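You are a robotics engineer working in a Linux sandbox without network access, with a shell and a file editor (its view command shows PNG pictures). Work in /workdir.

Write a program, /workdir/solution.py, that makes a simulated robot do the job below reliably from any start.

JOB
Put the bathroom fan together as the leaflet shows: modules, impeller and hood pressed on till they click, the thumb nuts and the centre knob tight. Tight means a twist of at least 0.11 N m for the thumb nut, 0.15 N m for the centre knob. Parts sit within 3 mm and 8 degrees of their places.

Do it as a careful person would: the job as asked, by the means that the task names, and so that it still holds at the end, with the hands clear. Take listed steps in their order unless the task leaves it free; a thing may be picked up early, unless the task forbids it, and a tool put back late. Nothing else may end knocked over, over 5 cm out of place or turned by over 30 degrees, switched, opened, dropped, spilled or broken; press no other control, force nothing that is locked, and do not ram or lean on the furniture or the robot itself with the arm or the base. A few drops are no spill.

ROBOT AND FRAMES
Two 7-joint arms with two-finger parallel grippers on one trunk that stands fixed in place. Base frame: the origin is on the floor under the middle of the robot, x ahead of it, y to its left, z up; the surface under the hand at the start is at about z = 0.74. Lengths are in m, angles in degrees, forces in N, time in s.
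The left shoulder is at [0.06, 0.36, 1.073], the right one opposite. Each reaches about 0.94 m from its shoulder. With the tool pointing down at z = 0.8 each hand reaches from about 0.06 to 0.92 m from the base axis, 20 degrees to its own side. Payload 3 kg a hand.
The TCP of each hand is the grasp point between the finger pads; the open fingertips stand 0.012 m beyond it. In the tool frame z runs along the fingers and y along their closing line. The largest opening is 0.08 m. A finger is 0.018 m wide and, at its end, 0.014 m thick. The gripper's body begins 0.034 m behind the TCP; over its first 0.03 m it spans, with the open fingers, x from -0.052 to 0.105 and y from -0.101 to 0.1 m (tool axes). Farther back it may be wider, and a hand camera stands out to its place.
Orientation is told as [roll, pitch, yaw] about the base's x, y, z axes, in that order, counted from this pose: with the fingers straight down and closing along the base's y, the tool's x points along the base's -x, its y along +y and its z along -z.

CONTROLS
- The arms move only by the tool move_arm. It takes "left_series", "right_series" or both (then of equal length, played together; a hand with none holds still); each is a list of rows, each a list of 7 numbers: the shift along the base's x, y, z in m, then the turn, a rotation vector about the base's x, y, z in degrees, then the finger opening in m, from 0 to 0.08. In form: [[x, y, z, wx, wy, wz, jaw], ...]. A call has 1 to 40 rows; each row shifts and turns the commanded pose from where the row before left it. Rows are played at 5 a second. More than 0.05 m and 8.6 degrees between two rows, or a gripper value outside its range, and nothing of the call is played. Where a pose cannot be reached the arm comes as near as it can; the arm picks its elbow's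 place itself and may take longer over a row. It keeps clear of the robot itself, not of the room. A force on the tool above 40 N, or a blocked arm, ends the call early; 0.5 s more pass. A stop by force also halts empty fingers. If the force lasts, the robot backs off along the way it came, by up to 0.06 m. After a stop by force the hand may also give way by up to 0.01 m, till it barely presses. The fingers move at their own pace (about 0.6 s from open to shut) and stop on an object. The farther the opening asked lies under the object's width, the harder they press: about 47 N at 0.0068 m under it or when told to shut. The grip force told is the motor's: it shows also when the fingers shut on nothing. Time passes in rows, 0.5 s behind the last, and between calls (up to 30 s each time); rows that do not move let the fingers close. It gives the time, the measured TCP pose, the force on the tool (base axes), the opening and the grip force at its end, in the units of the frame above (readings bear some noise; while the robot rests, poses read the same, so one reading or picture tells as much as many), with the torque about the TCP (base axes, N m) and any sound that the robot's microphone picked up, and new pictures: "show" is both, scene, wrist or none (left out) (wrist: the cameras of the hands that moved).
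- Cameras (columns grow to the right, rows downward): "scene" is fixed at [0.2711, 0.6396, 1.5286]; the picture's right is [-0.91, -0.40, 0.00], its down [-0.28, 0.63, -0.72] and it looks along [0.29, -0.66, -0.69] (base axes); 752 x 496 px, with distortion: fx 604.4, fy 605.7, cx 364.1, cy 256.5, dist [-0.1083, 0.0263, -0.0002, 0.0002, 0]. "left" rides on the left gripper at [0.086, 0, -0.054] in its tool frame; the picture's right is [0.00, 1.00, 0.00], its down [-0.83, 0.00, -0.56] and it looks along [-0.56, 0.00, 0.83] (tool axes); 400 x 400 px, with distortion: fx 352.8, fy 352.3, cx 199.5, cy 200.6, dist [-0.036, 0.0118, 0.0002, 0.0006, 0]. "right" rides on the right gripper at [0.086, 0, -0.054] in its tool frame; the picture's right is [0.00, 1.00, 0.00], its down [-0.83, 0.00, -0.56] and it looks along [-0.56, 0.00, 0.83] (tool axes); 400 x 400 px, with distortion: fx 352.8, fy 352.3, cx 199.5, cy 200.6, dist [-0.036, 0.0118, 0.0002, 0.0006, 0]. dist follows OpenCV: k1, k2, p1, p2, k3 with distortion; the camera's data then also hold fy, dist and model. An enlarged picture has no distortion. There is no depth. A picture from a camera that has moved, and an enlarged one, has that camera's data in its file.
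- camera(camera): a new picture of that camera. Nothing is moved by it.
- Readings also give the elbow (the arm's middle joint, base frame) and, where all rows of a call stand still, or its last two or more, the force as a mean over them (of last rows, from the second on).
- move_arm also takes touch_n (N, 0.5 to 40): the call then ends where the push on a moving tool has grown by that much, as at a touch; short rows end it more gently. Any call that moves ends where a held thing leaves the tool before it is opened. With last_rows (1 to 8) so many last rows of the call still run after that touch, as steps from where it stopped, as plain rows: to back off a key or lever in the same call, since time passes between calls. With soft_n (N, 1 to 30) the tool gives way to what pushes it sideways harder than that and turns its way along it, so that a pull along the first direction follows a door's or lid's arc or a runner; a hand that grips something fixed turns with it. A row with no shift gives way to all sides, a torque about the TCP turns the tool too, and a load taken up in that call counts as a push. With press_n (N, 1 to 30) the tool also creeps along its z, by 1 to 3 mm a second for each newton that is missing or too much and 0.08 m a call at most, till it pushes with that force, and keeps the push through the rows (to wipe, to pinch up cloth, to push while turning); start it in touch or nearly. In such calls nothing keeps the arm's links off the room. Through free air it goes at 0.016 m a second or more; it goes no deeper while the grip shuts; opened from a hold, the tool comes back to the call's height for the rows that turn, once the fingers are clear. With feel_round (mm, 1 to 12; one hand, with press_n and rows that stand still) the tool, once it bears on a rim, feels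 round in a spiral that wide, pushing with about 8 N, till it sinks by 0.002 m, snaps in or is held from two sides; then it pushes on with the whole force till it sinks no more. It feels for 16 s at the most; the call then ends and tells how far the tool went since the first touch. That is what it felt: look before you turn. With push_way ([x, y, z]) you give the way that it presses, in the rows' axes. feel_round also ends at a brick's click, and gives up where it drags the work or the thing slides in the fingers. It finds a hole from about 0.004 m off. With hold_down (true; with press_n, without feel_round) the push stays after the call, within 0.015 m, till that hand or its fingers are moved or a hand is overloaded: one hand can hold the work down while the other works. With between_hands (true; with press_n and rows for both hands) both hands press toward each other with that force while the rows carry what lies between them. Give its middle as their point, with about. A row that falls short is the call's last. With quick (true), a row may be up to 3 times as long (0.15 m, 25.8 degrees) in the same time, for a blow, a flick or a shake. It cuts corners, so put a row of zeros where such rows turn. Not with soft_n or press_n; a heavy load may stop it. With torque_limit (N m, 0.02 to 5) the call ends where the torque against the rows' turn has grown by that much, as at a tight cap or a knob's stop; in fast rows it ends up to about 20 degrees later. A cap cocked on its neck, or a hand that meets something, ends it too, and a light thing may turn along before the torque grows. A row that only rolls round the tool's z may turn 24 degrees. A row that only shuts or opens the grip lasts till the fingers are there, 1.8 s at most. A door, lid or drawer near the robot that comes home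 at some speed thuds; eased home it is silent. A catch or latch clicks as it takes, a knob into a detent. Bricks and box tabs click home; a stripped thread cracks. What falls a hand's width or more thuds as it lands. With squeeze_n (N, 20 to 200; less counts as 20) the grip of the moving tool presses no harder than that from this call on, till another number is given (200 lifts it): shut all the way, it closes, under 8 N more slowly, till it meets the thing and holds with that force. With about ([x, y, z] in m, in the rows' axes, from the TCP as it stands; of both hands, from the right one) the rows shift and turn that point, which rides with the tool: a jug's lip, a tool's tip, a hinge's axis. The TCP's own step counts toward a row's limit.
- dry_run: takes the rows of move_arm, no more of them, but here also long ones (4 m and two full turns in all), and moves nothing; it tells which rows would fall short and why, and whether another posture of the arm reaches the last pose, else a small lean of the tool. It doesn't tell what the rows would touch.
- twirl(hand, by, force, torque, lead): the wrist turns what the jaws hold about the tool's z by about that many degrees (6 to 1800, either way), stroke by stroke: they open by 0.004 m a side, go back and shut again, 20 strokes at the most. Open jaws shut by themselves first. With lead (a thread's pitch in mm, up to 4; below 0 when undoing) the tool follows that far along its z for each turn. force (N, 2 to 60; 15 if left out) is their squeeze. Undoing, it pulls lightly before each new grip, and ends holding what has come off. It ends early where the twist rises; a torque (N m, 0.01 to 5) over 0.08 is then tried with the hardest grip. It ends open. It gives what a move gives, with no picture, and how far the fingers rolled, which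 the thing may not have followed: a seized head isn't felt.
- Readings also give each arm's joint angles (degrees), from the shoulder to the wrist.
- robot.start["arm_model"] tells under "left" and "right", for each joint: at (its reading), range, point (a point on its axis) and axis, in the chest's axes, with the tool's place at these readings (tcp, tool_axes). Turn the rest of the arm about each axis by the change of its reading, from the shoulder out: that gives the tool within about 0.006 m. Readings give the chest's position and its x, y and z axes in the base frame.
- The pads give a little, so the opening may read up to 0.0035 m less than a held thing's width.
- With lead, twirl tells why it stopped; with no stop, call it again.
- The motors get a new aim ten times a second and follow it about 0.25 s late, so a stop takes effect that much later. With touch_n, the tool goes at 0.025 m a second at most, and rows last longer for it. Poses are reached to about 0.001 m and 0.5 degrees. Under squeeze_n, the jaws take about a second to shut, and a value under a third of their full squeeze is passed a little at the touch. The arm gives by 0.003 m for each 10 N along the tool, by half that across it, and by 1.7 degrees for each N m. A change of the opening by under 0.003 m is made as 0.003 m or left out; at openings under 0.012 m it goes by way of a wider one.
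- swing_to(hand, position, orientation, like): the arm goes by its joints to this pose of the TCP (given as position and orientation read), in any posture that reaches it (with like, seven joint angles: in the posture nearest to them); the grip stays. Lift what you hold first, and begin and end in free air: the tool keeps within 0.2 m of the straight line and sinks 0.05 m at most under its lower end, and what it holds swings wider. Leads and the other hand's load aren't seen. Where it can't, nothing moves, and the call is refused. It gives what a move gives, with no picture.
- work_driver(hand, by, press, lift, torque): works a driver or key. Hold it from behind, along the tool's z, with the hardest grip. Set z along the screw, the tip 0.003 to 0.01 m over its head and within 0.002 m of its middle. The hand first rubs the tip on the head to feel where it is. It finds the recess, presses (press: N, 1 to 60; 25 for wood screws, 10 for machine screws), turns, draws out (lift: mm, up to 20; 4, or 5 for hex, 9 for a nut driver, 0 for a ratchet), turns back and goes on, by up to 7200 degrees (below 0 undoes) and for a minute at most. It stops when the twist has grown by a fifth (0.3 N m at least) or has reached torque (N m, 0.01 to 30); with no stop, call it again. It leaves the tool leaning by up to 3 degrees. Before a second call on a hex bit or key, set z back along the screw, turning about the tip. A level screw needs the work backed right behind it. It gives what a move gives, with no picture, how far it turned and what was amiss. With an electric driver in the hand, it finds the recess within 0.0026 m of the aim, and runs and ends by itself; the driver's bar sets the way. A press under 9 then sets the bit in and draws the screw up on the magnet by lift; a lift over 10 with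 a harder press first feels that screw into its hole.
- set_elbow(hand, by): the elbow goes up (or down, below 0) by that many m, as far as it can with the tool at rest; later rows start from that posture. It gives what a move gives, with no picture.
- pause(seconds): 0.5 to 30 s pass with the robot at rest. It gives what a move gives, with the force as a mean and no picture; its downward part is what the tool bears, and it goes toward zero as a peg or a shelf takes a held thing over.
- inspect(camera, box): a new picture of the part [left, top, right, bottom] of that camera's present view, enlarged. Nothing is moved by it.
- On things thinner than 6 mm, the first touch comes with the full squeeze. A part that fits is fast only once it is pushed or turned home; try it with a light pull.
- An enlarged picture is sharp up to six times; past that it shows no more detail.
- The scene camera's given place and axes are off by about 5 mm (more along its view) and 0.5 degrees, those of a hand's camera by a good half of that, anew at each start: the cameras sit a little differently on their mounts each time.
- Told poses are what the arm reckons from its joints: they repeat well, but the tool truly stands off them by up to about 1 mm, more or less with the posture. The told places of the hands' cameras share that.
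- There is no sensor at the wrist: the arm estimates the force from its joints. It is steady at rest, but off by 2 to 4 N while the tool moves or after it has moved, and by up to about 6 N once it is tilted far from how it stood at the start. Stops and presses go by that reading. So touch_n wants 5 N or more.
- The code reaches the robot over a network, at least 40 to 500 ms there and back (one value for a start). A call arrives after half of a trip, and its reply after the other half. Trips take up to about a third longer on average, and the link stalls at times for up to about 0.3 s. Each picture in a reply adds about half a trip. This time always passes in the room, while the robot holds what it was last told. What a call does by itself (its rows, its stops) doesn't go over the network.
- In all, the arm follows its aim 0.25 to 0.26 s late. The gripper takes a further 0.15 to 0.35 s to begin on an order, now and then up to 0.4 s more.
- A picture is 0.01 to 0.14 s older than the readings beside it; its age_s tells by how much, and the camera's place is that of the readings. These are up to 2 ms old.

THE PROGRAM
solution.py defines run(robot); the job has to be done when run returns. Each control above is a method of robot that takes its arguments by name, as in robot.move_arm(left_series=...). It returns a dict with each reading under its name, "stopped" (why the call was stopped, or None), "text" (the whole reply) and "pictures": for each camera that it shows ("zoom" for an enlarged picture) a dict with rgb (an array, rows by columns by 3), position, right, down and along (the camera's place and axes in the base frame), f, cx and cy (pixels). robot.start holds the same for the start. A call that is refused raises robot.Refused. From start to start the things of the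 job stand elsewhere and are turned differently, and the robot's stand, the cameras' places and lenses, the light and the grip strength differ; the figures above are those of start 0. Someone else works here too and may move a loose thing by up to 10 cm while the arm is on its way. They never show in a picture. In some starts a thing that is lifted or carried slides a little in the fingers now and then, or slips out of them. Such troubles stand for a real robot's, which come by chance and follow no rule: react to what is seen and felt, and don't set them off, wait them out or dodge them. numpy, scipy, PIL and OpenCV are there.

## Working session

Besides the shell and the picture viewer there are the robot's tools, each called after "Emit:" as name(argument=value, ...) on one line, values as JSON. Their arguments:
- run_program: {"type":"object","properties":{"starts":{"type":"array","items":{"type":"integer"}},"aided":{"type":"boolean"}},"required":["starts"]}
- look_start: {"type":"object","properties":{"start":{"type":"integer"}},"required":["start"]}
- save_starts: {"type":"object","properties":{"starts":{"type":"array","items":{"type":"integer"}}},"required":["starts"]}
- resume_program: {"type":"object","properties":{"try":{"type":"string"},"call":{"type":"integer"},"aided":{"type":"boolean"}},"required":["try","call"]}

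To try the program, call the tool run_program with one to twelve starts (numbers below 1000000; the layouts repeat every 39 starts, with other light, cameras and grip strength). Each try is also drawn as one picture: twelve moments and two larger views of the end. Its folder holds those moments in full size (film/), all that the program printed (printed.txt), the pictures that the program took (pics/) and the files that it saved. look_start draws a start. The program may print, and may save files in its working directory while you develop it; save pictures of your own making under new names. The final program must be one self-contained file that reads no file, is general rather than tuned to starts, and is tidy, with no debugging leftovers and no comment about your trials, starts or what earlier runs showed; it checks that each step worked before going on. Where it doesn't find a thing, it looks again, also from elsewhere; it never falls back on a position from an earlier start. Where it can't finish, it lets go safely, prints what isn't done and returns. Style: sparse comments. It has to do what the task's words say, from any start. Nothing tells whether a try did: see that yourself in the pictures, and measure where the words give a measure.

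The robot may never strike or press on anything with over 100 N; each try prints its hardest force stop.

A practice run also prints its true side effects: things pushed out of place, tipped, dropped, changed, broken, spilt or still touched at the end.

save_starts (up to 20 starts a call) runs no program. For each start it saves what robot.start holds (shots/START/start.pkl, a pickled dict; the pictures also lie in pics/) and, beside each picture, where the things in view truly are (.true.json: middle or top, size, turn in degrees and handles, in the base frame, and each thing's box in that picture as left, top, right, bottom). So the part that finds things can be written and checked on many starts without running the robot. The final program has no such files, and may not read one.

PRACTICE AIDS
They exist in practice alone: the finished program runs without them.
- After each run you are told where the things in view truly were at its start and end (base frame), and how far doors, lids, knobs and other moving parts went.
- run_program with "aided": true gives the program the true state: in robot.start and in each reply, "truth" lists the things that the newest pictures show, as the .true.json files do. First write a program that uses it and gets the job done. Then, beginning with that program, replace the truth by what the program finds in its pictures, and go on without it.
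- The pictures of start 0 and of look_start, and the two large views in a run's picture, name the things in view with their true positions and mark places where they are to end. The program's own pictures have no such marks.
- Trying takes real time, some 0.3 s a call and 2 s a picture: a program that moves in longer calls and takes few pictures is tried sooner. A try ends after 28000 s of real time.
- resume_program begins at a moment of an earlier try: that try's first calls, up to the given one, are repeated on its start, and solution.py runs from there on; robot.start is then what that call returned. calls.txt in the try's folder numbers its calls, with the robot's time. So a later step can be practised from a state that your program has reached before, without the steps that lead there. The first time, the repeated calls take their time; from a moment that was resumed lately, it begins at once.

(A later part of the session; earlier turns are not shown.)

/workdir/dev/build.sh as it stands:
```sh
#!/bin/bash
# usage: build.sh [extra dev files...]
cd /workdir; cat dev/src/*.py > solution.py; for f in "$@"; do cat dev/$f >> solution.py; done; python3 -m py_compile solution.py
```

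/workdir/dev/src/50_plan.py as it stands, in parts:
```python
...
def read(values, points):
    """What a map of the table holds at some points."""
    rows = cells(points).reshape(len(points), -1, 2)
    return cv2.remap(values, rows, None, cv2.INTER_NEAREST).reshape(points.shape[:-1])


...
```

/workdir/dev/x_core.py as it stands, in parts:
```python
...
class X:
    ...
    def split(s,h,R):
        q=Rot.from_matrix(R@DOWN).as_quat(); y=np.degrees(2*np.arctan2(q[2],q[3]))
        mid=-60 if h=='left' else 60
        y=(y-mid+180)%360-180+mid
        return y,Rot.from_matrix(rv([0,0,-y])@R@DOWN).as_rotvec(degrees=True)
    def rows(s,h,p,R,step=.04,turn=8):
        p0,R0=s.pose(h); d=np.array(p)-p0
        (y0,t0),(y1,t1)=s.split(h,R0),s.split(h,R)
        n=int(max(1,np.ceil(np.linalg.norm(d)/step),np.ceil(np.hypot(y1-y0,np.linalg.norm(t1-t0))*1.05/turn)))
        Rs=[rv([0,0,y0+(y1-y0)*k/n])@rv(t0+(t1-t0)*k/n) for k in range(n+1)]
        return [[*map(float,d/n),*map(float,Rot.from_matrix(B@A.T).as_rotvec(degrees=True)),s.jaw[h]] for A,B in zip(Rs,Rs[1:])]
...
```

```bash
cd /workdir; cat tmp/bushes.py | head -30; cat > tmp/bs.py <<'E'
import glob,re,numpy as np,collections
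A=collections.defaultdict(list); rows=[]
for f in sorted(glob.glob('/workdir/runs/04[5-9]_*/log.txt')+glob.glob('/workdir/runs/05[0-7]*/log.txt')):
    L=open(f).read().split('\n'); kind=None; n=0; ins=False
    for l in L:
        if m:=re.search(r'======== (.*)',l): kind=m[1]
        if re.search(r'\d+   insert [lr]\[',l): n=0; ins=True
        if ins and (m:=re.search(r'see_load True ERR bush .*used\[(.*?)\] hold.* gap (\S+)',l)): e=np.array(m[1].split(),float); g=float(m[2])
        if ins and (m:=re.search(r'feel \w+ off\[(.*?)\] z \S+ part (\S+) .* gap (\S+)',l)):
            n+=1
            if kind=='rubber bush' and n<=2: rows.append((g,float(m[2])<14,n))
        if ins and ' press ' in l: A[kind].append(n); ins=False
        if ins and '!! insert' in l:
            ins=False
            if 'not go on' in l: A[kind].append(99)
for k,v in A.items(): print(k,sorted(collections.Counter(v).items()))
r=np.array(rows)
for a,b in ((11,12.4),(12.4,12.8),(12.8,13.2),(13.2,13.7),(13.7,17)):
    s=r[(r[:,0]>=a)&(r[:,0]<b)]; print(a,b,len(s),s[:,1].mean().round(2) if len(s) else '')
E
python3 tmp/bs.py
```

```text
import re,glob,sys,numpy as np,collections
for f in sorted(glob.glob('runs/03[4-7]_start*/log.txt')):
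    out=[];cur=None
    for l in open(f):
        if 'install ====' in l: kind=l.split('========')[1].strip()
        if 'take_hold True' in l: gap=re.search(r'gap ([\d.]+)',l)[1]
        m=re.search(r' insert .* t(\d+)',l)
        if m and '!!' not in l and kind==sys.argv[1]: cur=[]; out.append((gap,m[1],cur))
        elif '!!' in l or 'install ====' in l or 'put_down' in l: cur=None
        m=re.search(r'feel (\w+) .* part (-?[\d.]+)',l)
        if m and cur is not None: cur.append(m[2])
    print(f.split('/')[1],' | '.join(f"g{g} t{t}: "+' '.join(c) for g,t,c in out))
rubber bush [(1, 98), (2, 29), (3, 1), (4, 2), (5, 3), (6, 10), (7, 3), (8, 1), (99, 1)]
motor [(1, 45)]
thumb nut [(1, 123), (2, 6), (4, 3), (7, 2)]
humidity module [(1, 35), (2, 6), (4, 2), (5, 1)]
timer module [(1, 37), (2, 5), (5, 1)]
capacitor [(1, 42), (2, 1)]
impeller [(1, 29), (2, 2), (3, 1), (4, 1), (6, 1), (7, 1)]
hood [(1, 43), (4, 1), (99, 5)]
filter mat [(1, 38)]
front disc [(1, 34), (2, 4)]
centre knob [(1, 21), (2, 2), (3, 4), (4, 1), (5, 2), (7, 2), (8, 1)]
11 12.4 16 0.75
12.4 12.8 65 0.57
12.8 13.2 57 0.68
13.2 13.7 57 0.63
13.7 17 3 1.0
```

```bash
cd /workdir; grep -l "hood does not go on" runs/0[45]*/printed.txt; cat runs/05[3-7]*/printed.txt | sed -E 's/row [0-9]+/row N/' | sort | uniq -c | sort -rn | cut -c1-170; timeout 500 python3 tmp/plan.py | cut -c1-220
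```

```text
runs/042_start71/printed.txt
runs/047_start139/printed.txt
runs/051_start129/printed.txt
     34 the fan is together
     11 the right hand was stopped: stopped in row N (right hand): the force on the tool changed by as much as was asked; the commanded pose now lies on the row's line, a
      7 the right hand was stopped: stopped in row N (right hand): the held thing left the tool; the commanded pose is now the measured one
      7 the left hand was stopped: stopped in row N (left hand): the held thing left the tool; the commanded pose is now the measured one
      4 the left hand was stopped: out of reach
      4 the fingers did not close on the rubber bush
      2 stopped in row N (right hand): the force on the tool changed by as much as was asked; the commanded pose now lies on the row's line, as far along as the tool got
      2 right_finger_force: 0.1
      2 left_position: [0.6399, 0.5201, 0.99]
      2 left_orientation: [-0.1, 0.3, -0.2]
      2 left_finger_gap: 0.0799
      2 left_finger_force: 0.1
      2 left_elbow: [0.2169, 0.381, 1.3581]
      2 giving up
      1 the rubber bush does not go on
      1 the motor has slipped
      1 the fingers did not close on the thumb nut
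      1 the centre knob does not go on
      1 right_wrist_torque: [0.0, 0.0, 0.04]
      1 right_wrist_torque: [-0.13, 0.22, -0.02]
      1 right_wrist_force: [1.5, 0.5, 0.6]
      1 right_wrist_force: [0.7, -1.0, 0.7]
      1 right_position: [0.6408, 0.0033, 0.7667]
      1 right_position: [0.6359, -0.0023, 0.7666]
      1 right_orientation: [0.6, -0.1, -50.0]
      1 right_orientation: [-0.3, 0.0, 139.8]
      1 right_joint angles: [30.5, 48.4, 1.7, 93.0, -2.1, 38.1, 83.3]
      1 right_joint angles: [2.4, 55.0, 34.0, 92.5, -40.2, 45.0, -85.5]
      1 right_finger_gap: 0.0282
      1 right_finger_gap: 0.0279
      1 right_elbow: [0.3558, -0.3008, 1.198]
      1 right_elbow: [0.3098, -0.2098, 1.221]
      1 right joints allow a turn about the tool's z of: [60.0, -320.0]
      1 right joints allow a turn about the tool's z of: [250.0, -130.0]
      1 not done: rubber bush, rubber bush, rubber bush, motor, thumb nut, thumb nut, thumb nut, humidity module, timer module, capacitor, impeller, hood, filter mat, fro
      1 not done: rubber bush, motor, thumb nut, thumb nut, thumb nut, humidity module, timer module, capacitor, impeller, hood, filter mat, front disc, centre knob
      1 left_wrist_torque: [0.04, 0.16, 0.08]
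      1 left_wrist_torque: [-0.05, 0.27, 0.08]
      1 left_wrist_force: [1.9, 0.7, -1.1]
      1 left_wrist_force: [0.1, -1.3, -1.5]
      1 left_joint angles: [1.8, 14.8, -18.2, 112.3, 5.7, 54.1, -19.5]
      1 left_joint angles: [1.7, 14.8, -18.2, 112.3, 5.7, 54.1, -19.5]
      1 clock: 313.8
      1 clock: 289.3
      1 chest position: [-0.0002, -0.0, 1.073]
      1 chest position: [-0.0001, -0.0, 1.073]
      1 chest axes: [[1.0, 0.0, 0.0], [0.0, 1.0, 0.0], [0.0, 0.0, 1.0]]
      1 chest axes: [[1.0, 0.0, 0.0001], [0.0, 1.0, 0.0], [-0.0001, 0.0, 1.0]]
      1 cannot find the rubber bush
      1 cannot find the leaflet
0 7s SLIDE[-30  20]1 [humL33/125] [timL33/114]
1 4s nutL20/38 [humL33/117] [timL33/137]
2 15s [busR0/24] [nutR0/32] SLIDE[-70  40]0 [nutL40/124] [humL0/74] [humL33/131] [timL33/147]
3 4s SLIDE[-20  20]0 [humL33/103] [timL33/105]
4 5s SLIDE[-40   0]0 [nutL33/83] [humL52/111] [timL33/107] knoR26/31
5 6s SLIDE[ 0 20]0 [humL52/129] [timL33/104]
6 4s [humL52/153] [timL33/106]
7 15s [busL0/14] [nutL0/47] SLIDE[-110   40]15 [humL15/57] [humL33/105] [timL0/88] [timR33/133] impL15/32
8 6s [busL33/92] nutL15/28 [humL33/133] [timL33/109]
9 5s SLIDE[30 50]0 [humL33/118] [timL33/119]
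10 10s [motL5/70] SLIDE[-40  50]2 [nutL40/102] [humL0/40] [humL33/105] [timL33/120]
11 8s SLIDE[-30  30]1 [motL46/211] [humL0/61] [humL33/123] [timL33/134] impL15/25 matR26/45
12 5s SLIDE[-30  40]0 [humL33/149] [timL33/105]
13 9s SLIDE[-60  10]0 [humL15/66] [humL33/103] [timL0/48] [timL33/103]
14 5s SLIDE[-40  30]1 [humL33/104] [timL33/113]
15 8s SLIDE[-20  50]0 [humR0/49] [humR33/111] [timL33/122]
16 7s SLIDE[-20  50]0 [humL0/67] [humL33/125] [timL33/139]
17 8s SLIDE[-50  30]2 [humL0/42] [humL33/101] [timL33/106]
18 4s [humL52/125] [timL33/101]
19 6s [busR0/8] SLIDE[-60  30]0 [humL52/112] [timL33/102]
20 6s SLIDE[-20  10]0 [humL0/38] [humL33/101] [timL0/41] [timL33/104]
21 4s [humL33/118] [timL33/101]
22 14s [busL0/12] [busL0/20] SLIDE[-60  60]0 [humL0/45] [humL33/105] [timL33/106]
23 7s SLIDE[-10  30]0 [humL0/64] [humL33/123] [timR33/137]
24 9s SLIDE[-30  30]1 motR15/34 [humL33/103] [timR0/43] [timL33/106]
25 4s SLIDE[-20  40]0 [humL33/103] [timL33/103]
26 7s SLIDE[-20  20]0 [humL0/69] [humL33/121] [timL52/172]
27 7s [motL0/70] SLIDE[10 50]2 [humL52/110] [timL52/124]
28 10s [busR0/11] SLIDE[-90  50]1 [humL33/109] [timR33/122] FAIL filter mat IndexError('list index out of range')
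29 4s SLIDE[-20  10]0 [humL33/123] [timL33/161] impL20/34
30 5s SLIDE[-80  30]0 [humL33/187] [timL33/142]
31 5s SLIDE[ 0 50]1 [humL33/104] [timL33/128] [capL33/76] impL15/29
32 5s SLIDE[-40   0]0 [busR40/116] nutL15/30 [humL33/145] [timL33/108]
33 6s [humL33/119] [timL5/42] [timL33/102]
34 5s [timL33/132] [humR33/164] SLIDE[-90  80]1 [matR26/132]
35 5s SLIDE[-80  20]0 [humL15/102] [humL33/133] [timL52/110]
36 5s SLIDE[-60  30]0 nutR20/44 [humL10/107] [humL33/148] [timL33/120]
37 5s SLIDE[-10  40]0 [humL33/105] [timL33/104]
38 10s [busR0/9] SLIDE[-60  50]1 [humL0/59] [humL33/132] [timL33/109]
```

```bash
cd /workdir; dev/build.sh dbg.py; awk 'length>120' dev/src/*.py
```

```text
(no output)
```

Emit:
run_program(starts=[1045,1046,1048,1049,1050,1051,1052,1082,1073,1058,1055,1060], aided=true)

```text
start 1045: the program ran to its end; ended at 2151 s after 744 calls; force stops 0; side effects: none; picture: runs/060_start1045/film.png
truly, at the start (base frame, m): fan back plate middle [0.657, -0.032, 0.758], turned 95.0 degrees; rubber bush middle [0.522, -0.008, 0.745], turned 12.0 degrees; rubber bush middle [0.796, 0.038, 0.745], turned 66.0 degrees; rubber bush middle [0.634, 0.418, 0.745], turned 148.0 degrees; fan motor middle [0.662, 0.183, 0.769], turned -8.0 degrees; capacitor middle [0.865, 0.023, 0.757], turned -86.0 degrees; filter mat middle [0.794, -0.474, 0.748], turned -166.0 degrees; front disc middle [0.547, -0.282, 0.748], turned -120.0 degrees; thumb nut middle [0.559, 0.282, 0.746], turned -78.0 degrees; thumb nut middle [0.594, 0.327, 0.746], turned 118.0 degrees; thumb nut middle [0.496, 0.264, 0.746], turned 78.0 degrees; impeller middle [0.889, 0.27, 0.753], turned 13.0 degrees; timer module middle [0.686, 0.311, 0.751], turned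 -98.0 degrees; humidity module middle [0.501, 0.138, 0.751], turned -150.0 degrees; fan hood middle [0.753, -0.244, 0.801], turned 89.0 degrees; centre knob middle [0.521, -0.108, 0.749], turned -82.0 degrees
truly, at the end (base frame, m): fan back plate middle [0.65, 0.029, 0.758], turned 88.0 degrees; rubber bush middle [0.678, 0.075, 0.755], turned 53.0 degrees; rubber bush middle [0.595, 0.03, 0.755], turned 149.0 degrees; fan motor middle [0.657, 0.04, 0.777], turned -31.0 degrees; filter mat middle [0.65, 0.028, 0.83], turned -138.0 degrees; front disc middle [0.65, 0.028, 0.848], turned -107.0 degrees; thumb nut middle [0.676, -0.02, 0.769], turned -111.0 degrees; thumb nut middle [0.679, 0.075, 0.769], turned 81.0 degrees; thumb nut middle [0.595, 0.03, 0.769], turned 73.0 degrees; impeller middle [0.65, 0.028, 0.801], turned -49.0 degrees; timer module middle [0.591, -0.023, 0.763], turned -92.0 degrees; humidity module middle [0.594, 0.083, 0.764], turned 88.0 degrees; fan hood middle [0.65, 0.029, 0.805], turned 88.0 degrees; centre knob middle [0.65, 0.029, 0.865], turned -92.0 degrees
the humidity module does not go on
the fan is together

start 1046: the program ran to its end; ended at 2219 s after 935 calls; force stops 0; side effects: none; picture: runs/060_start1046/film.png
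truly, at the start (base frame, m): fan back plate middle [0.714, -0.013, 0.758], turned -91.0 degrees; rubber bush middle [0.876, -0.037, 0.745], turned 97.0 degrees; rubber bush middle [0.526, -0.072, 0.745], turned 151.0 degrees; rubber bush middle [0.628, 0.111, 0.745], turned 18.0 degrees; fan motor middle [0.808, 0.185, 0.769], turned 37.0 degrees; capacitor middle [0.543, 0.034, 0.757], turned 86.0 degrees; filter mat middle [0.8, -0.502, 0.748], turned 177.0 degrees; front disc middle [0.575, -0.218, 0.748], turned 179.0 degrees; thumb nut middle [0.57, 0.099, 0.746], turned 120.0 degrees; thumb nut middle [0.686, 0.239, 0.746], turned 99.0 degrees; thumb nut middle [0.893, 0.354, 0.746], turned 152.0 degrees; impeller middle [0.785, 0.362, 0.753], turned 83.0 degrees; timer module middle [0.633, 0.358, 0.751], turned -5.0 degrees; humidity module middle [0.587, 0.293, 0.751], turned -34.0 degrees; fan hood middle [0.78, -0.273, 0.801], turned -90.0 degrees; centre knob middle [0.587, -0.345, 0.749], turned -113.0 degrees
truly, at the end (base frame, m): fan back plate middle [0.678, 0.069, 0.758], turned -93.0 degrees; rubber bush middle [0.647, 0.023, 0.755], turned 78.0 degrees; rubber bush middle [0.732, 0.066, 0.755], turned 44.0 degrees; fan motor middle [0.671, 0.082, 0.777], turned 27.0 degrees; filter mat middle [0.678, 0.069, 0.83], turned -158.0 degrees; front disc middle [0.678, 0.069, 0.848], turned -169.0 degrees; thumb nut middle [0.653, 0.118, 0.769], turned 45.0 degrees; thumb nut middle [0.733, 0.066, 0.769], turned 98.0 degrees; thumb nut middle [0.648, 0.023, 0.769], turned 56.0 degrees; impeller middle [0.678, 0.07, 0.801], turned 67.0 degrees; timer module middle [0.737, 0.119, 0.763], turned -93.0 degrees; humidity module middle [0.732,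 0.013, 0.763], turned -92.0 degrees; fan hood middle [0.678, 0.069, 0.805], turned -92.0 degrees; centre knob middle [0.678, 0.069, 0.865], turned -97.0 degrees
the left hand was stopped: stopped in row 8 (left hand): the held thing left the tool; the commanded pose is now the measured one
cannot find the fan
the left hand was stopped: stopped in row 3 (left hand): the held thing left the tool; the commanded pose is now the measured one
the fingers did not close on the rubber bush
the fan is together

start 1048: the program ran to its end; ended at 1717 s after 669 calls; force stops 0; side effects: none; picture: runs/060_start1048/film.png
truly, at the start (base frame, m): fan back plate middle [0.771, -0.052, 0.758], turned -93.0 degrees; rubber bush middle [0.588, -0.091, 0.745], turned 113.0 degrees; rubber bush middle [0.566, 0.1, 0.745], turned 63.0 degrees; rubber bush middle [0.609, -0.131, 0.745], turned 135.0 degrees; fan motor middle [0.795, 0.182, 0.769], turned 145.0 degrees; capacitor middle [0.524, 0.208, 0.757], turned -131.0 degrees; filter mat middle [0.906, -0.489, 0.748], turned -109.0 degrees; front disc middle [0.601, -0.271, 0.748], turned -93.0 degrees; thumb nut middle [0.687, 0.272, 0.746], turned 144.0 degrees; thumb nut middle [0.597, 0.163, 0.746], turned -110.0 degrees; thumb nut middle [0.56, 0.278, 0.746], turned 90.0 degrees; impeller middle [0.821, 0.394, 0.753], turned -20.0 degrees; timer module middle [0.627, 0.103, 0.751], turned 131.0 degrees; humidity module middle [0.599, -0.036, 0.751], turned -16.0 degrees; fan hood middle [0.81, -0.293, 0.801], turned -92.0 degrees; centre knob middle [0.543, -0.432, 0.749], turned 102.0 degrees
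truly, at the end (base frame, m): fan back plate middle [0.657, 0.032, 0.758], turned -99.0 degrees; fan motor middle [0.648, 0.021, 0.777], turned 141.0 degrees; front disc middle [0.657, 0.032, 0.848], turned -76.0 degrees; thumb nut middle [0.623, -0.011, 0.769], turned 99.0 degrees; thumb nut middle [0.711, 0.023, 0.769], turned -116.0 degrees; impeller middle [0.657, 0.031, 0.801], turned -43.0 degrees; timer module middle [0.721, 0.075, 0.764], turned 81.0 degrees; humidity module middle [0.705, -0.029, 0.763], turned 81.0 degrees; fan hood middle [0.657, 0.032, 0.805], turned -99.0 degrees; centre knob middle [0.657, 0.032, 0.865], turned 132.0 degrees
the left hand was stopped: stopped in row 6 (left hand): the held thing left the tool; the commanded pose is now the measured one
the left hand was stopped: out of reach
the fan is together

start 1049: the program ran to its end; ended at 1623 s after 580 calls; force stops 0; side effects: none; picture: runs/060_start1049/film.png
truly, at the start (base frame, m): fan back plate middle [0.71, 0.0, 0.758], turned -90.0 degrees; rubber bush middle [0.613, 0.276, 0.745], turned 51.0 degrees; rubber bush middle [0.648, 0.136, 0.745], turned -90.0 degrees; rubber bush middle [0.714, 0.234, 0.745], turned 115.0 degrees; fan motor middle [0.721, 0.333, 0.769], turned 13.0 degrees; capacitor middle [0.515, 0.351, 0.757], turned 107.0 degrees; filter mat middle [0.774, -0.497, 0.748], turned -164.0 degrees; front disc middle [0.576, -0.2, 0.748], turned -25.0 degrees; thumb nut middle [0.605, 0.43, 0.746], turned 158.0 degrees; thumb nut middle [0.596, 0.155, 0.746], turned 161.0 degrees; thumb nut middle [0.773, 0.149, 0.746], turned -172.0 degrees; impeller middle [0.766, 0.483, 0.753], turned 115.0 degrees; timer module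 middle [0.611, 0.377, 0.751], turned 32.0 degrees; humidity module middle [0.852, 0.185, 0.751], turned 10.0 degrees; fan hood middle [0.78, -0.218, 0.801], turned -90.0 degrees; centre knob middle [0.756, -0.353, 0.749], turned 76.0 degrees
truly, at the end (base frame, m): fan back plate middle [0.639, 0.015, 0.758], turned -92.0 degrees; rubber bush middle [0.694, 0.013, 0.755], turned 48.0 degrees; rubber bush middle [0.61, -0.031, 0.755], turned -96.0 degrees; rubber bush middle [0.614, 0.064, 0.755], turned 111.0 degrees; fan motor middle [0.633, 0.028, 0.777], turned 28.0 degrees; filter mat middle [0.639, 0.015, 0.83], turned -136.0 degrees; front disc middle [0.639, 0.015, 0.848], turned -13.0 degrees; thumb nut middle [0.694, 0.013, 0.769], turned 136.0 degrees; thumb nut middle [0.614, 0.064, 0.769], turned 140.0 degrees; thumb nut middle [0.61, -0.031, 0.769], turned 154.0 degrees; impeller middle [0.64, 0.015, 0.801], turned 82.0 degrees; timer module middle [0.699, 0.066, 0.763], turned 87.0 degrees; humidity module middle [0.694, -0.04, 0.763], turned -92.0 degrees; fan hood middle [0.639, 0.015, 0.805], turned -92.0 degrees; centre knob middle [0.639, 0.015, 0.865], turned 92.0 degrees
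the fan is together

start 1050: the program ran to its end; ended at 2241 s after 716 calls; force stops 0; side effects: none; picture: runs/060_start1050/film.png
truly, at the start (base frame, m): fan back plate middle [0.66, -0.05, 0.758], turned -90.0 degrees; rubber bush middle [0.609, 0.341, 0.745], turned 23.0 degrees; rubber bush middle [0.562, 0.148, 0.745], turned 112.0 degrees; rubber bush middle [0.627, 0.454, 0.745], turned -124.0 degrees; fan motor middle [0.741, 0.173, 0.769], turned 19.0 degrees; capacitor middle [0.498, 0.168, 0.757], turned 88.0 degrees; filter mat middle [0.784, -0.476, 0.748], turned 36.0 degrees; front disc middle [0.542, -0.265, 0.748], turned 156.0 degrees; thumb nut middle [0.51, 0.099, 0.746], turned 55.0 degrees; thumb nut middle [0.792, -0.105, 0.746], turned 95.0 degrees; thumb nut middle [0.571, 0.263, 0.746], turned -66.0 degrees; impeller middle [0.759, 0.418, 0.753], turned -138.0 degrees; timer module middle [0.496, 0.238, 0.751], turned 83.0 degrees; humidity module middle [0.794, 0.056, 0.751], turned 113.0 degrees; fan hood middle [0.758, -0.247, 0.801], turned -91.0 degrees; centre knob middle [0.498, -0.39, 0.749], turned -88.0 degrees
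truly, at the end (base frame, m): fan back plate middle [0.573, -0.017, 0.758], turned -94.0 degrees; rubber bush middle [0.542, -0.062, 0.755], turned -15.0 degrees; rubber bush middle [0.55, 0.033, 0.755], turned 108.0 degrees; fan motor middle [0.568, -0.004, 0.777], turned 26.0 degrees; filter mat middle [0.573, -0.017, 0.83], turned 76.0 degrees; front disc middle [0.573, -0.017, 0.848], turned 165.0 degrees; thumb nut middle [0.549, 0.032, 0.769], turned -107.0 degrees; impeller middle [0.573, -0.017, 0.801], turned -173.0 degrees; humidity module middle [0.626, -0.075, 0.763], turned -94.0 degrees; fan hood middle [0.573, -0.017, 0.805], turned -95.0 degrees; centre knob middle [0.573, -0.017, 0.865], turned -74.0 degrees
the left hand was stopped: stopped in row 9 (left hand): the held thing left the tool; the commanded pose is now the measured one
the left hand was stopped: stopped in row 9 (left hand): the held thing left the tool; the commanded pose is now the measured one
the fan is together

start 1051: the program ran to its end; ended at 1742 s after 695 calls; force stops 1, the hardest at 57 N; side effects: none; picture: runs/060_start1051/film.png
truly, at the start (base frame, m): fan back plate middle [0.683, 0.012, 0.758], turned -76.0 degrees; rubber bush middle [0.462, -0.151, 0.745], turned -60.0 degrees; rubber bush middle [0.491, 0.298, 0.745], turned 99.0 degrees; rubber bush middle [0.441, 0.091, 0.745], turned 80.0 degrees; fan motor middle [0.772, 0.206, 0.769], turned 162.0 degrees; capacitor middle [0.577, 0.164, 0.757], turned 167.0 degrees; filter mat middle [0.814, -0.427, 0.748], turned 123.0 degrees; front disc middle [0.48, -0.259, 0.748], turned -91.0 degrees; thumb nut middle [0.49, 0.11, 0.746], turned -166.0 degrees; thumb nut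 middle [0.657, 0.216, 0.746], turned -29.0 degrees; thumb nut middle [0.522, 0.233, 0.746], turned -114.0 degrees; impeller middle [0.77, 0.455, 0.753], turned 45.0 degrees; timer module middle [0.634, 0.399, 0.751], turned -24.0 degrees; humidity module middle [0.418, 0.239, 0.751], turned 76.0 degrees; fan hood middle [0.689, -0.22, 0.801], turned -92.0 degrees; centre knob middle [0.508, -0.409, 0.749], turned 154.0 degrees
truly, at the end (base frame, m): fan back plate middle [0.656, 0.065, 0.758], turned -86.0 degrees; rubber bush middle [0.712, 0.069, 0.755], turned 112.0 degrees; fan motor middle [0.65, 0.052, 0.777], turned 153.0 degrees; capacitor middle [0.595, 0.061, 0.761], turned 171.0 degrees; front disc middle [0.656, 0.066, 0.848], turned -72.0 degrees; thumb nut middle [0.632, 0.016, 0.769], turned 144.0 degrees; thumb nut middle [0.626, 0.111, 0.769], turned -67.0 degrees; thumb nut middle [0.711, 0.069, 0.769], turned -117.0 degrees; impeller middle [0.656, 0.065, 0.801], turned 18.0 degrees; timer module middle [0.71, 0.122, 0.763], turned -86.0 degrees; fan hood middle [0.656, 0.065, 0.805], turned -86.0 degrees; centre knob middle [0.656, 0.065, 0.865], turned 179.0 degrees
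the left hand was stopped: stopped in row 12 (left hand): the held thing left the tool; the commanded pose is now the measured one
the fan is together

start 1052: the program ran to its end; ended at 1692 s after 640 calls; force stops 0; side effects: none; picture: runs/060_start1052/film.png
truly, at the start (base frame, m): fan back plate middle [0.664, -0.153, 0.758], turned -92.0 degrees; rubber bush middle [0.468, -0.078, 0.745], turned -164.0 degrees; rubber bush middle [0.514, -0.152, 0.745], turned -159.0 degrees; rubber bush middle [0.638, 0.017, 0.745], turned -87.0 degrees; fan motor middle [0.736, 0.036, 0.769], turned 80.0 degrees; capacitor middle [0.571, 0.158, 0.757], turned 59.0 degrees; filter mat middle [0.736, -0.628, 0.748], turned -55.0 degrees; front disc middle [0.534, -0.401, 0.748], turned -81.0 degrees; thumb nut middle [0.628, 0.076, 0.746], turned -180.0 degrees; thumb nut middle [0.516, 0.046, 0.746], turned -126.0 degrees; thumb nut middle [0.546, 0.276, 0.746], turned -24.0 degrees; impeller middle [0.819, 0.21, 0.753], turned -94.0 degrees; timer module middle [0.488, 0.106, 0.751], turned 150.0 degrees; humidity module middle [0.694, 0.175, 0.751], turned -73.0 degrees; fan hood middle [0.73, -0.378, 0.801], turned -88.0 degrees; centre knob middle [0.595, -0.546, 0.749], turned -2.0 degrees
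truly, at the end (base frame, m): fan back plate middle [0.604, -0.132, 0.758], turned -97.0 degrees; rubber bush middle [0.583, -0.082, 0.755], turned -177.0 degrees; rubber bush middle [0.658, -0.139, 0.755], turned -167.0 degrees; rubber bush middle [0.571, -0.175, 0.755], turned -93.0 degrees; fan motor middle [0.599, -0.12, 0.777], turned 23.0 degrees; capacitor middle [0.543, -0.125, 0.761], turned 67.0 degrees; filter mat middle [0.604, -0.132, 0.83], turned -77.0 degrees; front disc middle [0.604, -0.132, 0.848], turned -57.0 degrees; thumb nut middle [0.583, -0.081, 0.769], turned 157.0 degrees; thumb nut middle [0.659, -0.138, 0.769], turned 174.0 degrees; impeller middle [0.605, -0.132, 0.801], turned -130.0 degrees; timer module middle [0.667, -0.086, 0.764], turned 83.0 degrees; humidity module middle [0.655, -0.191, 0.763], turned 83.0 degrees; fan hood middle [0.604, -0.132, 0.805], turned -97.0 degrees; centre knob middle [0.604, -0.132, 0.865], turned 28.0 degrees
the fan is together

start 1082: the program ran to its end; ended at 1772 s after 575 calls; force stops 0; side effects: none; picture: runs/060_start1082/film.png
truly, at the start (base frame, m): fan back plate middle [0.564, 0.018, 0.758], turned -180.0 degrees; rubber bush middle [0.667, 0.232, 0.745], turned -106.0 degrees; rubber bush middle [0.642, 0.15, 0.745], turned -139.0 degrees; rubber bush middle [0.582, 0.293, 0.745], turned -19.0 degrees; fan motor middle [0.798, 0.086, 0.769], turned -17.0 degrees; capacitor middle [0.706, 0.18, 0.757], turned 67.0 degrees; filter mat middle [0.666, -0.446, 0.748], turned 4.0 degrees; front disc middle [0.577, -0.222, 0.748], turned -94.0 degrees; thumb nut middle [0.54, 0.333, 0.746], turned -88.0 degrees; thumb nut middle [0.686, 0.337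, 0.746], turned -34.0 degrees; thumb nut middle [0.545, 0.436, 0.746], turned -10.0 degrees; impeller middle [0.901, 0.33, 0.753], turned 10.0 degrees; timer module middle [0.484, 0.35, 0.751], turned -74.0 degrees; humidity module middle [0.474, 0.156, 0.751], turned -163.0 degrees; fan hood middle [0.778, -0.117, 0.801], turned -93.0 degrees; centre knob middle [0.767, -0.331, 0.749], turned -179.0 degrees
truly, at the end (base frame, m): fan back plate middle [0.537, 0.024, 0.758], turned 179.0 degrees; rubber bush middle [0.49, 0.052, 0.755], turned -93.0 degrees; rubber bush middle [0.536, -0.031, 0.755], turned -153.0 degrees; rubber bush middle [0.586, 0.05, 0.755], turned -17.0 degrees; fan motor middle [0.548, 0.031, 0.777], turned -61.0 degrees; capacitor middle [0.538, 0.085, 0.761], turned 51.0 degrees; front disc middle [0.536, 0.024, 0.848], turned -81.0 degrees; thumb nut middle [0.535, -0.031, 0.769], turned -130.0 degrees; thumb nut middle [0.585, 0.05, 0.769], turned -95.0 degrees; thumb nut middle [0.49, 0.052, 0.769], turned -58.0 degrees; impeller middle [0.536, 0.024, 0.801], turned -66.0 degrees; timer module middle [0.588, -0.034, 0.763], turned -1.0 degrees; humidity module middle [0.482, -0.032, 0.763], turned 179.0 degrees; fan hood middle [0.537, 0.024, 0.805], turned -91.0 degrees; centre knob middle [0.537, 0.024, 0.865], turned -160.0 degrees
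the fan is together

start 1073: the program ran to its end; ended at 1675 s after 654 calls; force stops 1, the hardest at 40 N; side effects: none; picture: runs/060_start1073/film.png
truly, at the start (base frame, m): fan back plate middle [0.653, -0.027, 0.758], turned -93.0 degrees; rubber bush middle [0.524, 0.065, 0.745], turned -67.0 degrees; rubber bush middle [0.805, 0.169, 0.745], turned -57.0 degrees; rubber bush middle [0.477, 0.314, 0.745], turned -22.0 degrees; fan motor middle [0.652, 0.212, 0.769], turned -102.0 degrees; capacitor middle [0.562, 0.36, 0.757], turned -133.0 degrees; filter mat middle [0.781, -0.49, 0.748], turned -20.0 degrees; front disc middle [0.47, -0.237, 0.748], turned 61.0 degrees; thumb nut middle [0.463, 0.384, 0.746], turned 3.0 degrees; thumb nut middle [0.433, 0.344, 0.746], turned -17.0 degrees; thumb nut middle [0.625, 0.322, 0.746], turned -49.0 degrees; impeller middle [0.478, 0.215, 0.753], turned -140.0 degrees; timer module middle [0.649, 0.106, 0.751], turned 11.0 degrees; humidity module middle [0.477, -0.004, 0.751], turned 115.0 degrees; fan hood middle [0.7, -0.259, 0.801], turned -172.0 degrees; centre knob middle [0.621, -0.46, 0.749], turned -101.0 degrees
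truly, at the end (base frame, m): fan back plate middle [0.604, -0.02, 0.758], turned -98.0 degrees; rubber bush middle [0.658, -0.028, 0.755], turned -45.0 degrees; rubber bush middle [0.571, -0.063, 0.755], turned -83.0 degrees; fan motor middle [0.618, -0.022, 0.777], turned -98.0 degrees; capacitor middle [0.543, -0.012, 0.761], turned -140.0 degrees; filter mat middle [0.604, -0.02, 0.83], turned 17.0 degrees; front disc middle [0.604, -0.02, 0.848], turned 68.0 degrees; thumb nut middle [0.658, -0.028, 0.769], turned -66.0 degrees; impeller middle [0.604, -0.02, 0.801], turned -149.0 degrees; timer module middle [0.667, 0.025, 0.763], turned -98.0 degrees; humidity module middle [0.653, -0.08, 0.763], turned -97.0 degrees; fan hood middle [0.604, -0.02, 0.805], turned 172.0 degrees; centre knob middle [0.604, -0.02, 0.865], turned -74.0 degrees
the fan is together

start 1058: the program ran to its end; ended at 1835 s after 632 calls; force stops 0; side effects: none; picture: runs/060_start1058/film.png
truly, at the start (base frame, m): fan back plate middle [0.56, -0.05, 0.758], turned -90.0 degrees; rubber bush middle [0.381, -0.112, 0.745], turned -74.0 degrees; rubber bush middle [0.521, 0.088, 0.745], turned 162.0 degrees; rubber bush middle [0.426, 0.202, 0.745], turned -124.0 degrees; fan motor middle [0.571, 0.175, 0.769], turned 0.0 degrees; capacitor middle [0.378, 0.342, 0.757], turned -104.0 degrees; filter mat middle [0.587, -0.564, 0.748], turned 75.0 degrees; front disc middle [0.421, -0.252, 0.748], turned -173.0 degrees; thumb nut middle [0.365, -0.013, 0.746], turned 43.0 degrees; thumb nut middle [0.475, 0.216, 0.746], turned -112.0 degrees; thumb nut middle [0.634, 0.37, 0.746], turned -122.0 degrees; impeller middle [0.548, 0.361, 0.753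], turned -91.0 degrees; timer module middle [0.437, 0.137, 0.751], turned 107.0 degrees; humidity module middle [0.647, 0.27, 0.751], turned 11.0 degrees; fan hood middle [0.623, -0.287, 0.801], turned -80.0 degrees; centre knob middle [0.476, -0.457, 0.749], turned 53.0 degrees
truly, at the end (base frame, m): fan back plate middle [0.539, -0.042, 0.758], turned -101.0 degrees; fan motor middle [0.534, -0.028, 0.777], turned 19.0 degrees; front disc middle [0.539, -0.042, 0.848], turned -153.0 degrees; thumb nut middle [0.503, -0.083, 0.769], turned 173.0 degrees; impeller middle [0.539, -0.041, 0.801], turned -118.0 degrees; humidity module middle [0.585, -0.105, 0.763], turned -101.0 degrees; fan hood middle [0.539, -0.042, 0.805], turned -101.0 degrees; centre knob middle [0.539, -0.042, 0.865], turned 77.0 degrees
the fan is together

start 1055: the program ran to its end; ended at 1777 s after 608 calls; force stops 0; side effects: none; picture: runs/060_start1055/film.png
truly, at the start (base frame, m): fan back plate middle [0.71, -0.1, 0.758], turned -90.0 degrees; rubber bush middle [0.566, 0.199, 0.745], turned -84.0 degrees; rubber bush middle [0.555, -0.066, 0.745], turned 156.0 degrees; rubber bush middle [0.634, 0.243, 0.745], turned -20.0 degrees; fan motor middle [0.75, 0.087, 0.769], turned 119.0 degrees; capacitor middle [0.592, 0.053, 0.757], turned -88.0 degrees; filter mat middle [0.773, -0.566, 0.748], turned -109.0 degrees; front disc middle [0.605, -0.319, 0.748], turned 177.0 degrees; thumb nut middle [0.899, 0.12, 0.746], turned -19.0 degrees; thumb nut middle [0.572, -0.004, 0.746], turned -6.0 degrees; thumb nut middle [0.619, 0.196, 0.746], turned 154.0 degrees; impeller middle [0.757, 0.295, 0.753], turned 36.0 degrees; timer module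 middle [0.669, 0.402, 0.751], turned -161.0 degrees; humidity module middle [0.603, 0.346, 0.751], turned 75.0 degrees; fan hood middle [0.821, -0.336, 0.801], turned -107.0 degrees; centre knob middle [0.554, -0.485, 0.749], turned -35.0 degrees
truly, at the end (base frame, m): fan back plate middle [0.68, 0.072, 0.758], turned -96.0 degrees; rubber bush middle [0.659, 0.122, 0.755], turned -89.0 degrees; rubber bush middle [0.734, 0.066, 0.755], turned -16.0 degrees; fan motor middle [0.672, 0.061, 0.777], turned 144.0 degrees; capacitor middle [0.619, 0.078, 0.761], turned -83.0 degrees; front disc middle [0.68, 0.071, 0.848], turned -158.0 degrees; thumb nut middle [0.648, 0.027, 0.769], turned 49.0 degrees; thumb nut middle [0.658, 0.122, 0.769], turned 39.0 degrees; thumb nut middle [0.735, 0.066, 0.769], turned 141.0 degrees; impeller middle [0.68, 0.072, 0.801], turned 15.0 degrees; timer module middle [0.742, 0.118, 0.763], turned 84.0 degrees; humidity module middle [0.731, 0.013, 0.764], turned -96.0 degrees; fan hood middle [0.68, 0.072, 0.805], turned -96.0 degrees; centre knob middle [0.68, 0.072, 0.865], turned 2.0 degrees
the fan is together

start 1060: the program ran to its end; ended at 1901 s after 727 calls; force stops 0; side effects: none; picture: runs/060_start1060/film.png
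truly, at the start (base frame, m): fan back plate middle [0.806, -0.04, 0.758], turned 70.0 degrees; rubber bush middle [0.657, 0.066, 0.745], turned -95.0 degrees; rubber bush middle [0.596, 0.222, 0.745], turned 46.0 degrees; rubber bush middle [0.695, 0.254, 0.745], turned 29.0 degrees; fan motor middle [0.826, 0.18, 0.769], turned 13.0 degrees; capacitor middle [0.646, 0.147, 0.757], turned 120.0 degrees; filter mat middle [0.744, -0.536, 0.748], turned -103.0 degrees; front disc middle [0.671, -0.268, 0.748], turned -90.0 degrees; thumb nut middle [0.614, -0.014, 0.746], turned -164.0 degrees; thumb nut middle [0.642, 0.222, 0.746], turned -81.0 degrees; thumb nut middle [0.655, -0.117, 0.746], turned -9.0 degrees; impeller middle [0.899, 0.336, 0.753], turned 64.0 degrees; timer module middle [0.719, 0.178, 0.751], turned 58.0 degrees; humidity module middle [0.843, 0.442, 0.751], turned 47.0 degrees; fan hood middle [0.856, -0.312, 0.801], turned 180.0 degrees; centre knob middle [0.582, -0.424, 0.749], turned -106.0 degrees
truly, at the end (base frame, m): fan back plate middle [0.698, 0.018, 0.758], turned 63.0 degrees; rubber bush middle [0.649, 0.043, 0.755], turned -82.0 degrees; rubber bush middle [0.744, 0.048, 0.755], turned 20.0 degrees; rubber bush middle [0.701, -0.036, 0.755], turned 20.0 degrees; fan motor middle [0.71, 0.027, 0.777], turned -57.0 degrees; capacitor middle [0.753, -0.01, 0.761], turned 137.0 degrees; front disc middle [0.698, 0.018, 0.848], turned -72.0 degrees; thumb nut middle [0.649, 0.044, 0.769], turned -104.0 degrees; impeller middle [0.698, 0.019, 0.801], turned -4.0 degrees; timer module middle [0.623, -0.003, 0.763], turned 63.0 degrees; humidity module middle [0.672, 0.092, 0.763], turned 63.0 degrees; fan hood middle [0.698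, 0.018, 0.805], turned -117.0 degrees; centre knob middle [0.698, 0.018, 0.865], turned -84.0 degrees
the impeller does not go on
the fan is together
```

```bash
cd /workdir; show(){ awk -v a=$2 -v b=$3 '{n=substr($2,2)+0; if(n>=a&&n<=b) print}' runs/060_start$1/log.txt; }; for r in 1045 1046 1051 1060 1073; do echo == $r; grep -E "!! (insert|locate|take_hold|put_down)|> .*(over|40 N|force on the tool (is|ab|ex))" runs/060_start$r/log.txt | cut -c1-160; done; grep -h ">" runs/060_start1051/log.txt | sed -E 's/^ *[0-9.]+ #[0-9]+ +//; s/row [0-9]+/row N/g' | sort | uniq -c | sort -rn | cut -c1-220
```

```text
== 1045
1331.1 #423    !! insert the humidity module does not go on
== 1046
 162.0 #104    !! insert the left hand was stopped: stopped in row 8 (left hand): the held thing left the tool; the commanded pose is now the measured one
 273.6 #179     !! locate cannot find the fan
 273.6 #179    !! insert cannot find the fan
 480.9 #297     !! locate the left hand was stopped: stopped in row 3 (left hand): the held thing left the tool; the commanded pose is now the measured one
 480.9 #297    !! insert the left hand was stopped: stopped in row 3 (left hand): the held thing left the tool; the commanded pose is now the measured one
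 597.1 #370     !! take_hold the fingers did not close on the rubber bush
== 1051
1176.6 #474    !! insert the left hand was stopped: stopped in row 12 (left hand): the held thing left the tool; the commanded pose is now the measured one
== 1060
1381.6 #538    !! insert the impeller does not go on
== 1073
1049.8 #379        > ['stopped in row 9 (right hand): the force on the tool passed its limit at 40 N (the readings are from after the stop); the commande']
      4 > ['heard: snap']
      1 > ['stopped in row N (left hand): the held thing left the tool; the commanded pose is now the measured one']
      1 > ['stopped in row N (left hand): the force on the tool passed its limit at 57 N (the readings are from after the stop); the commanded']
```

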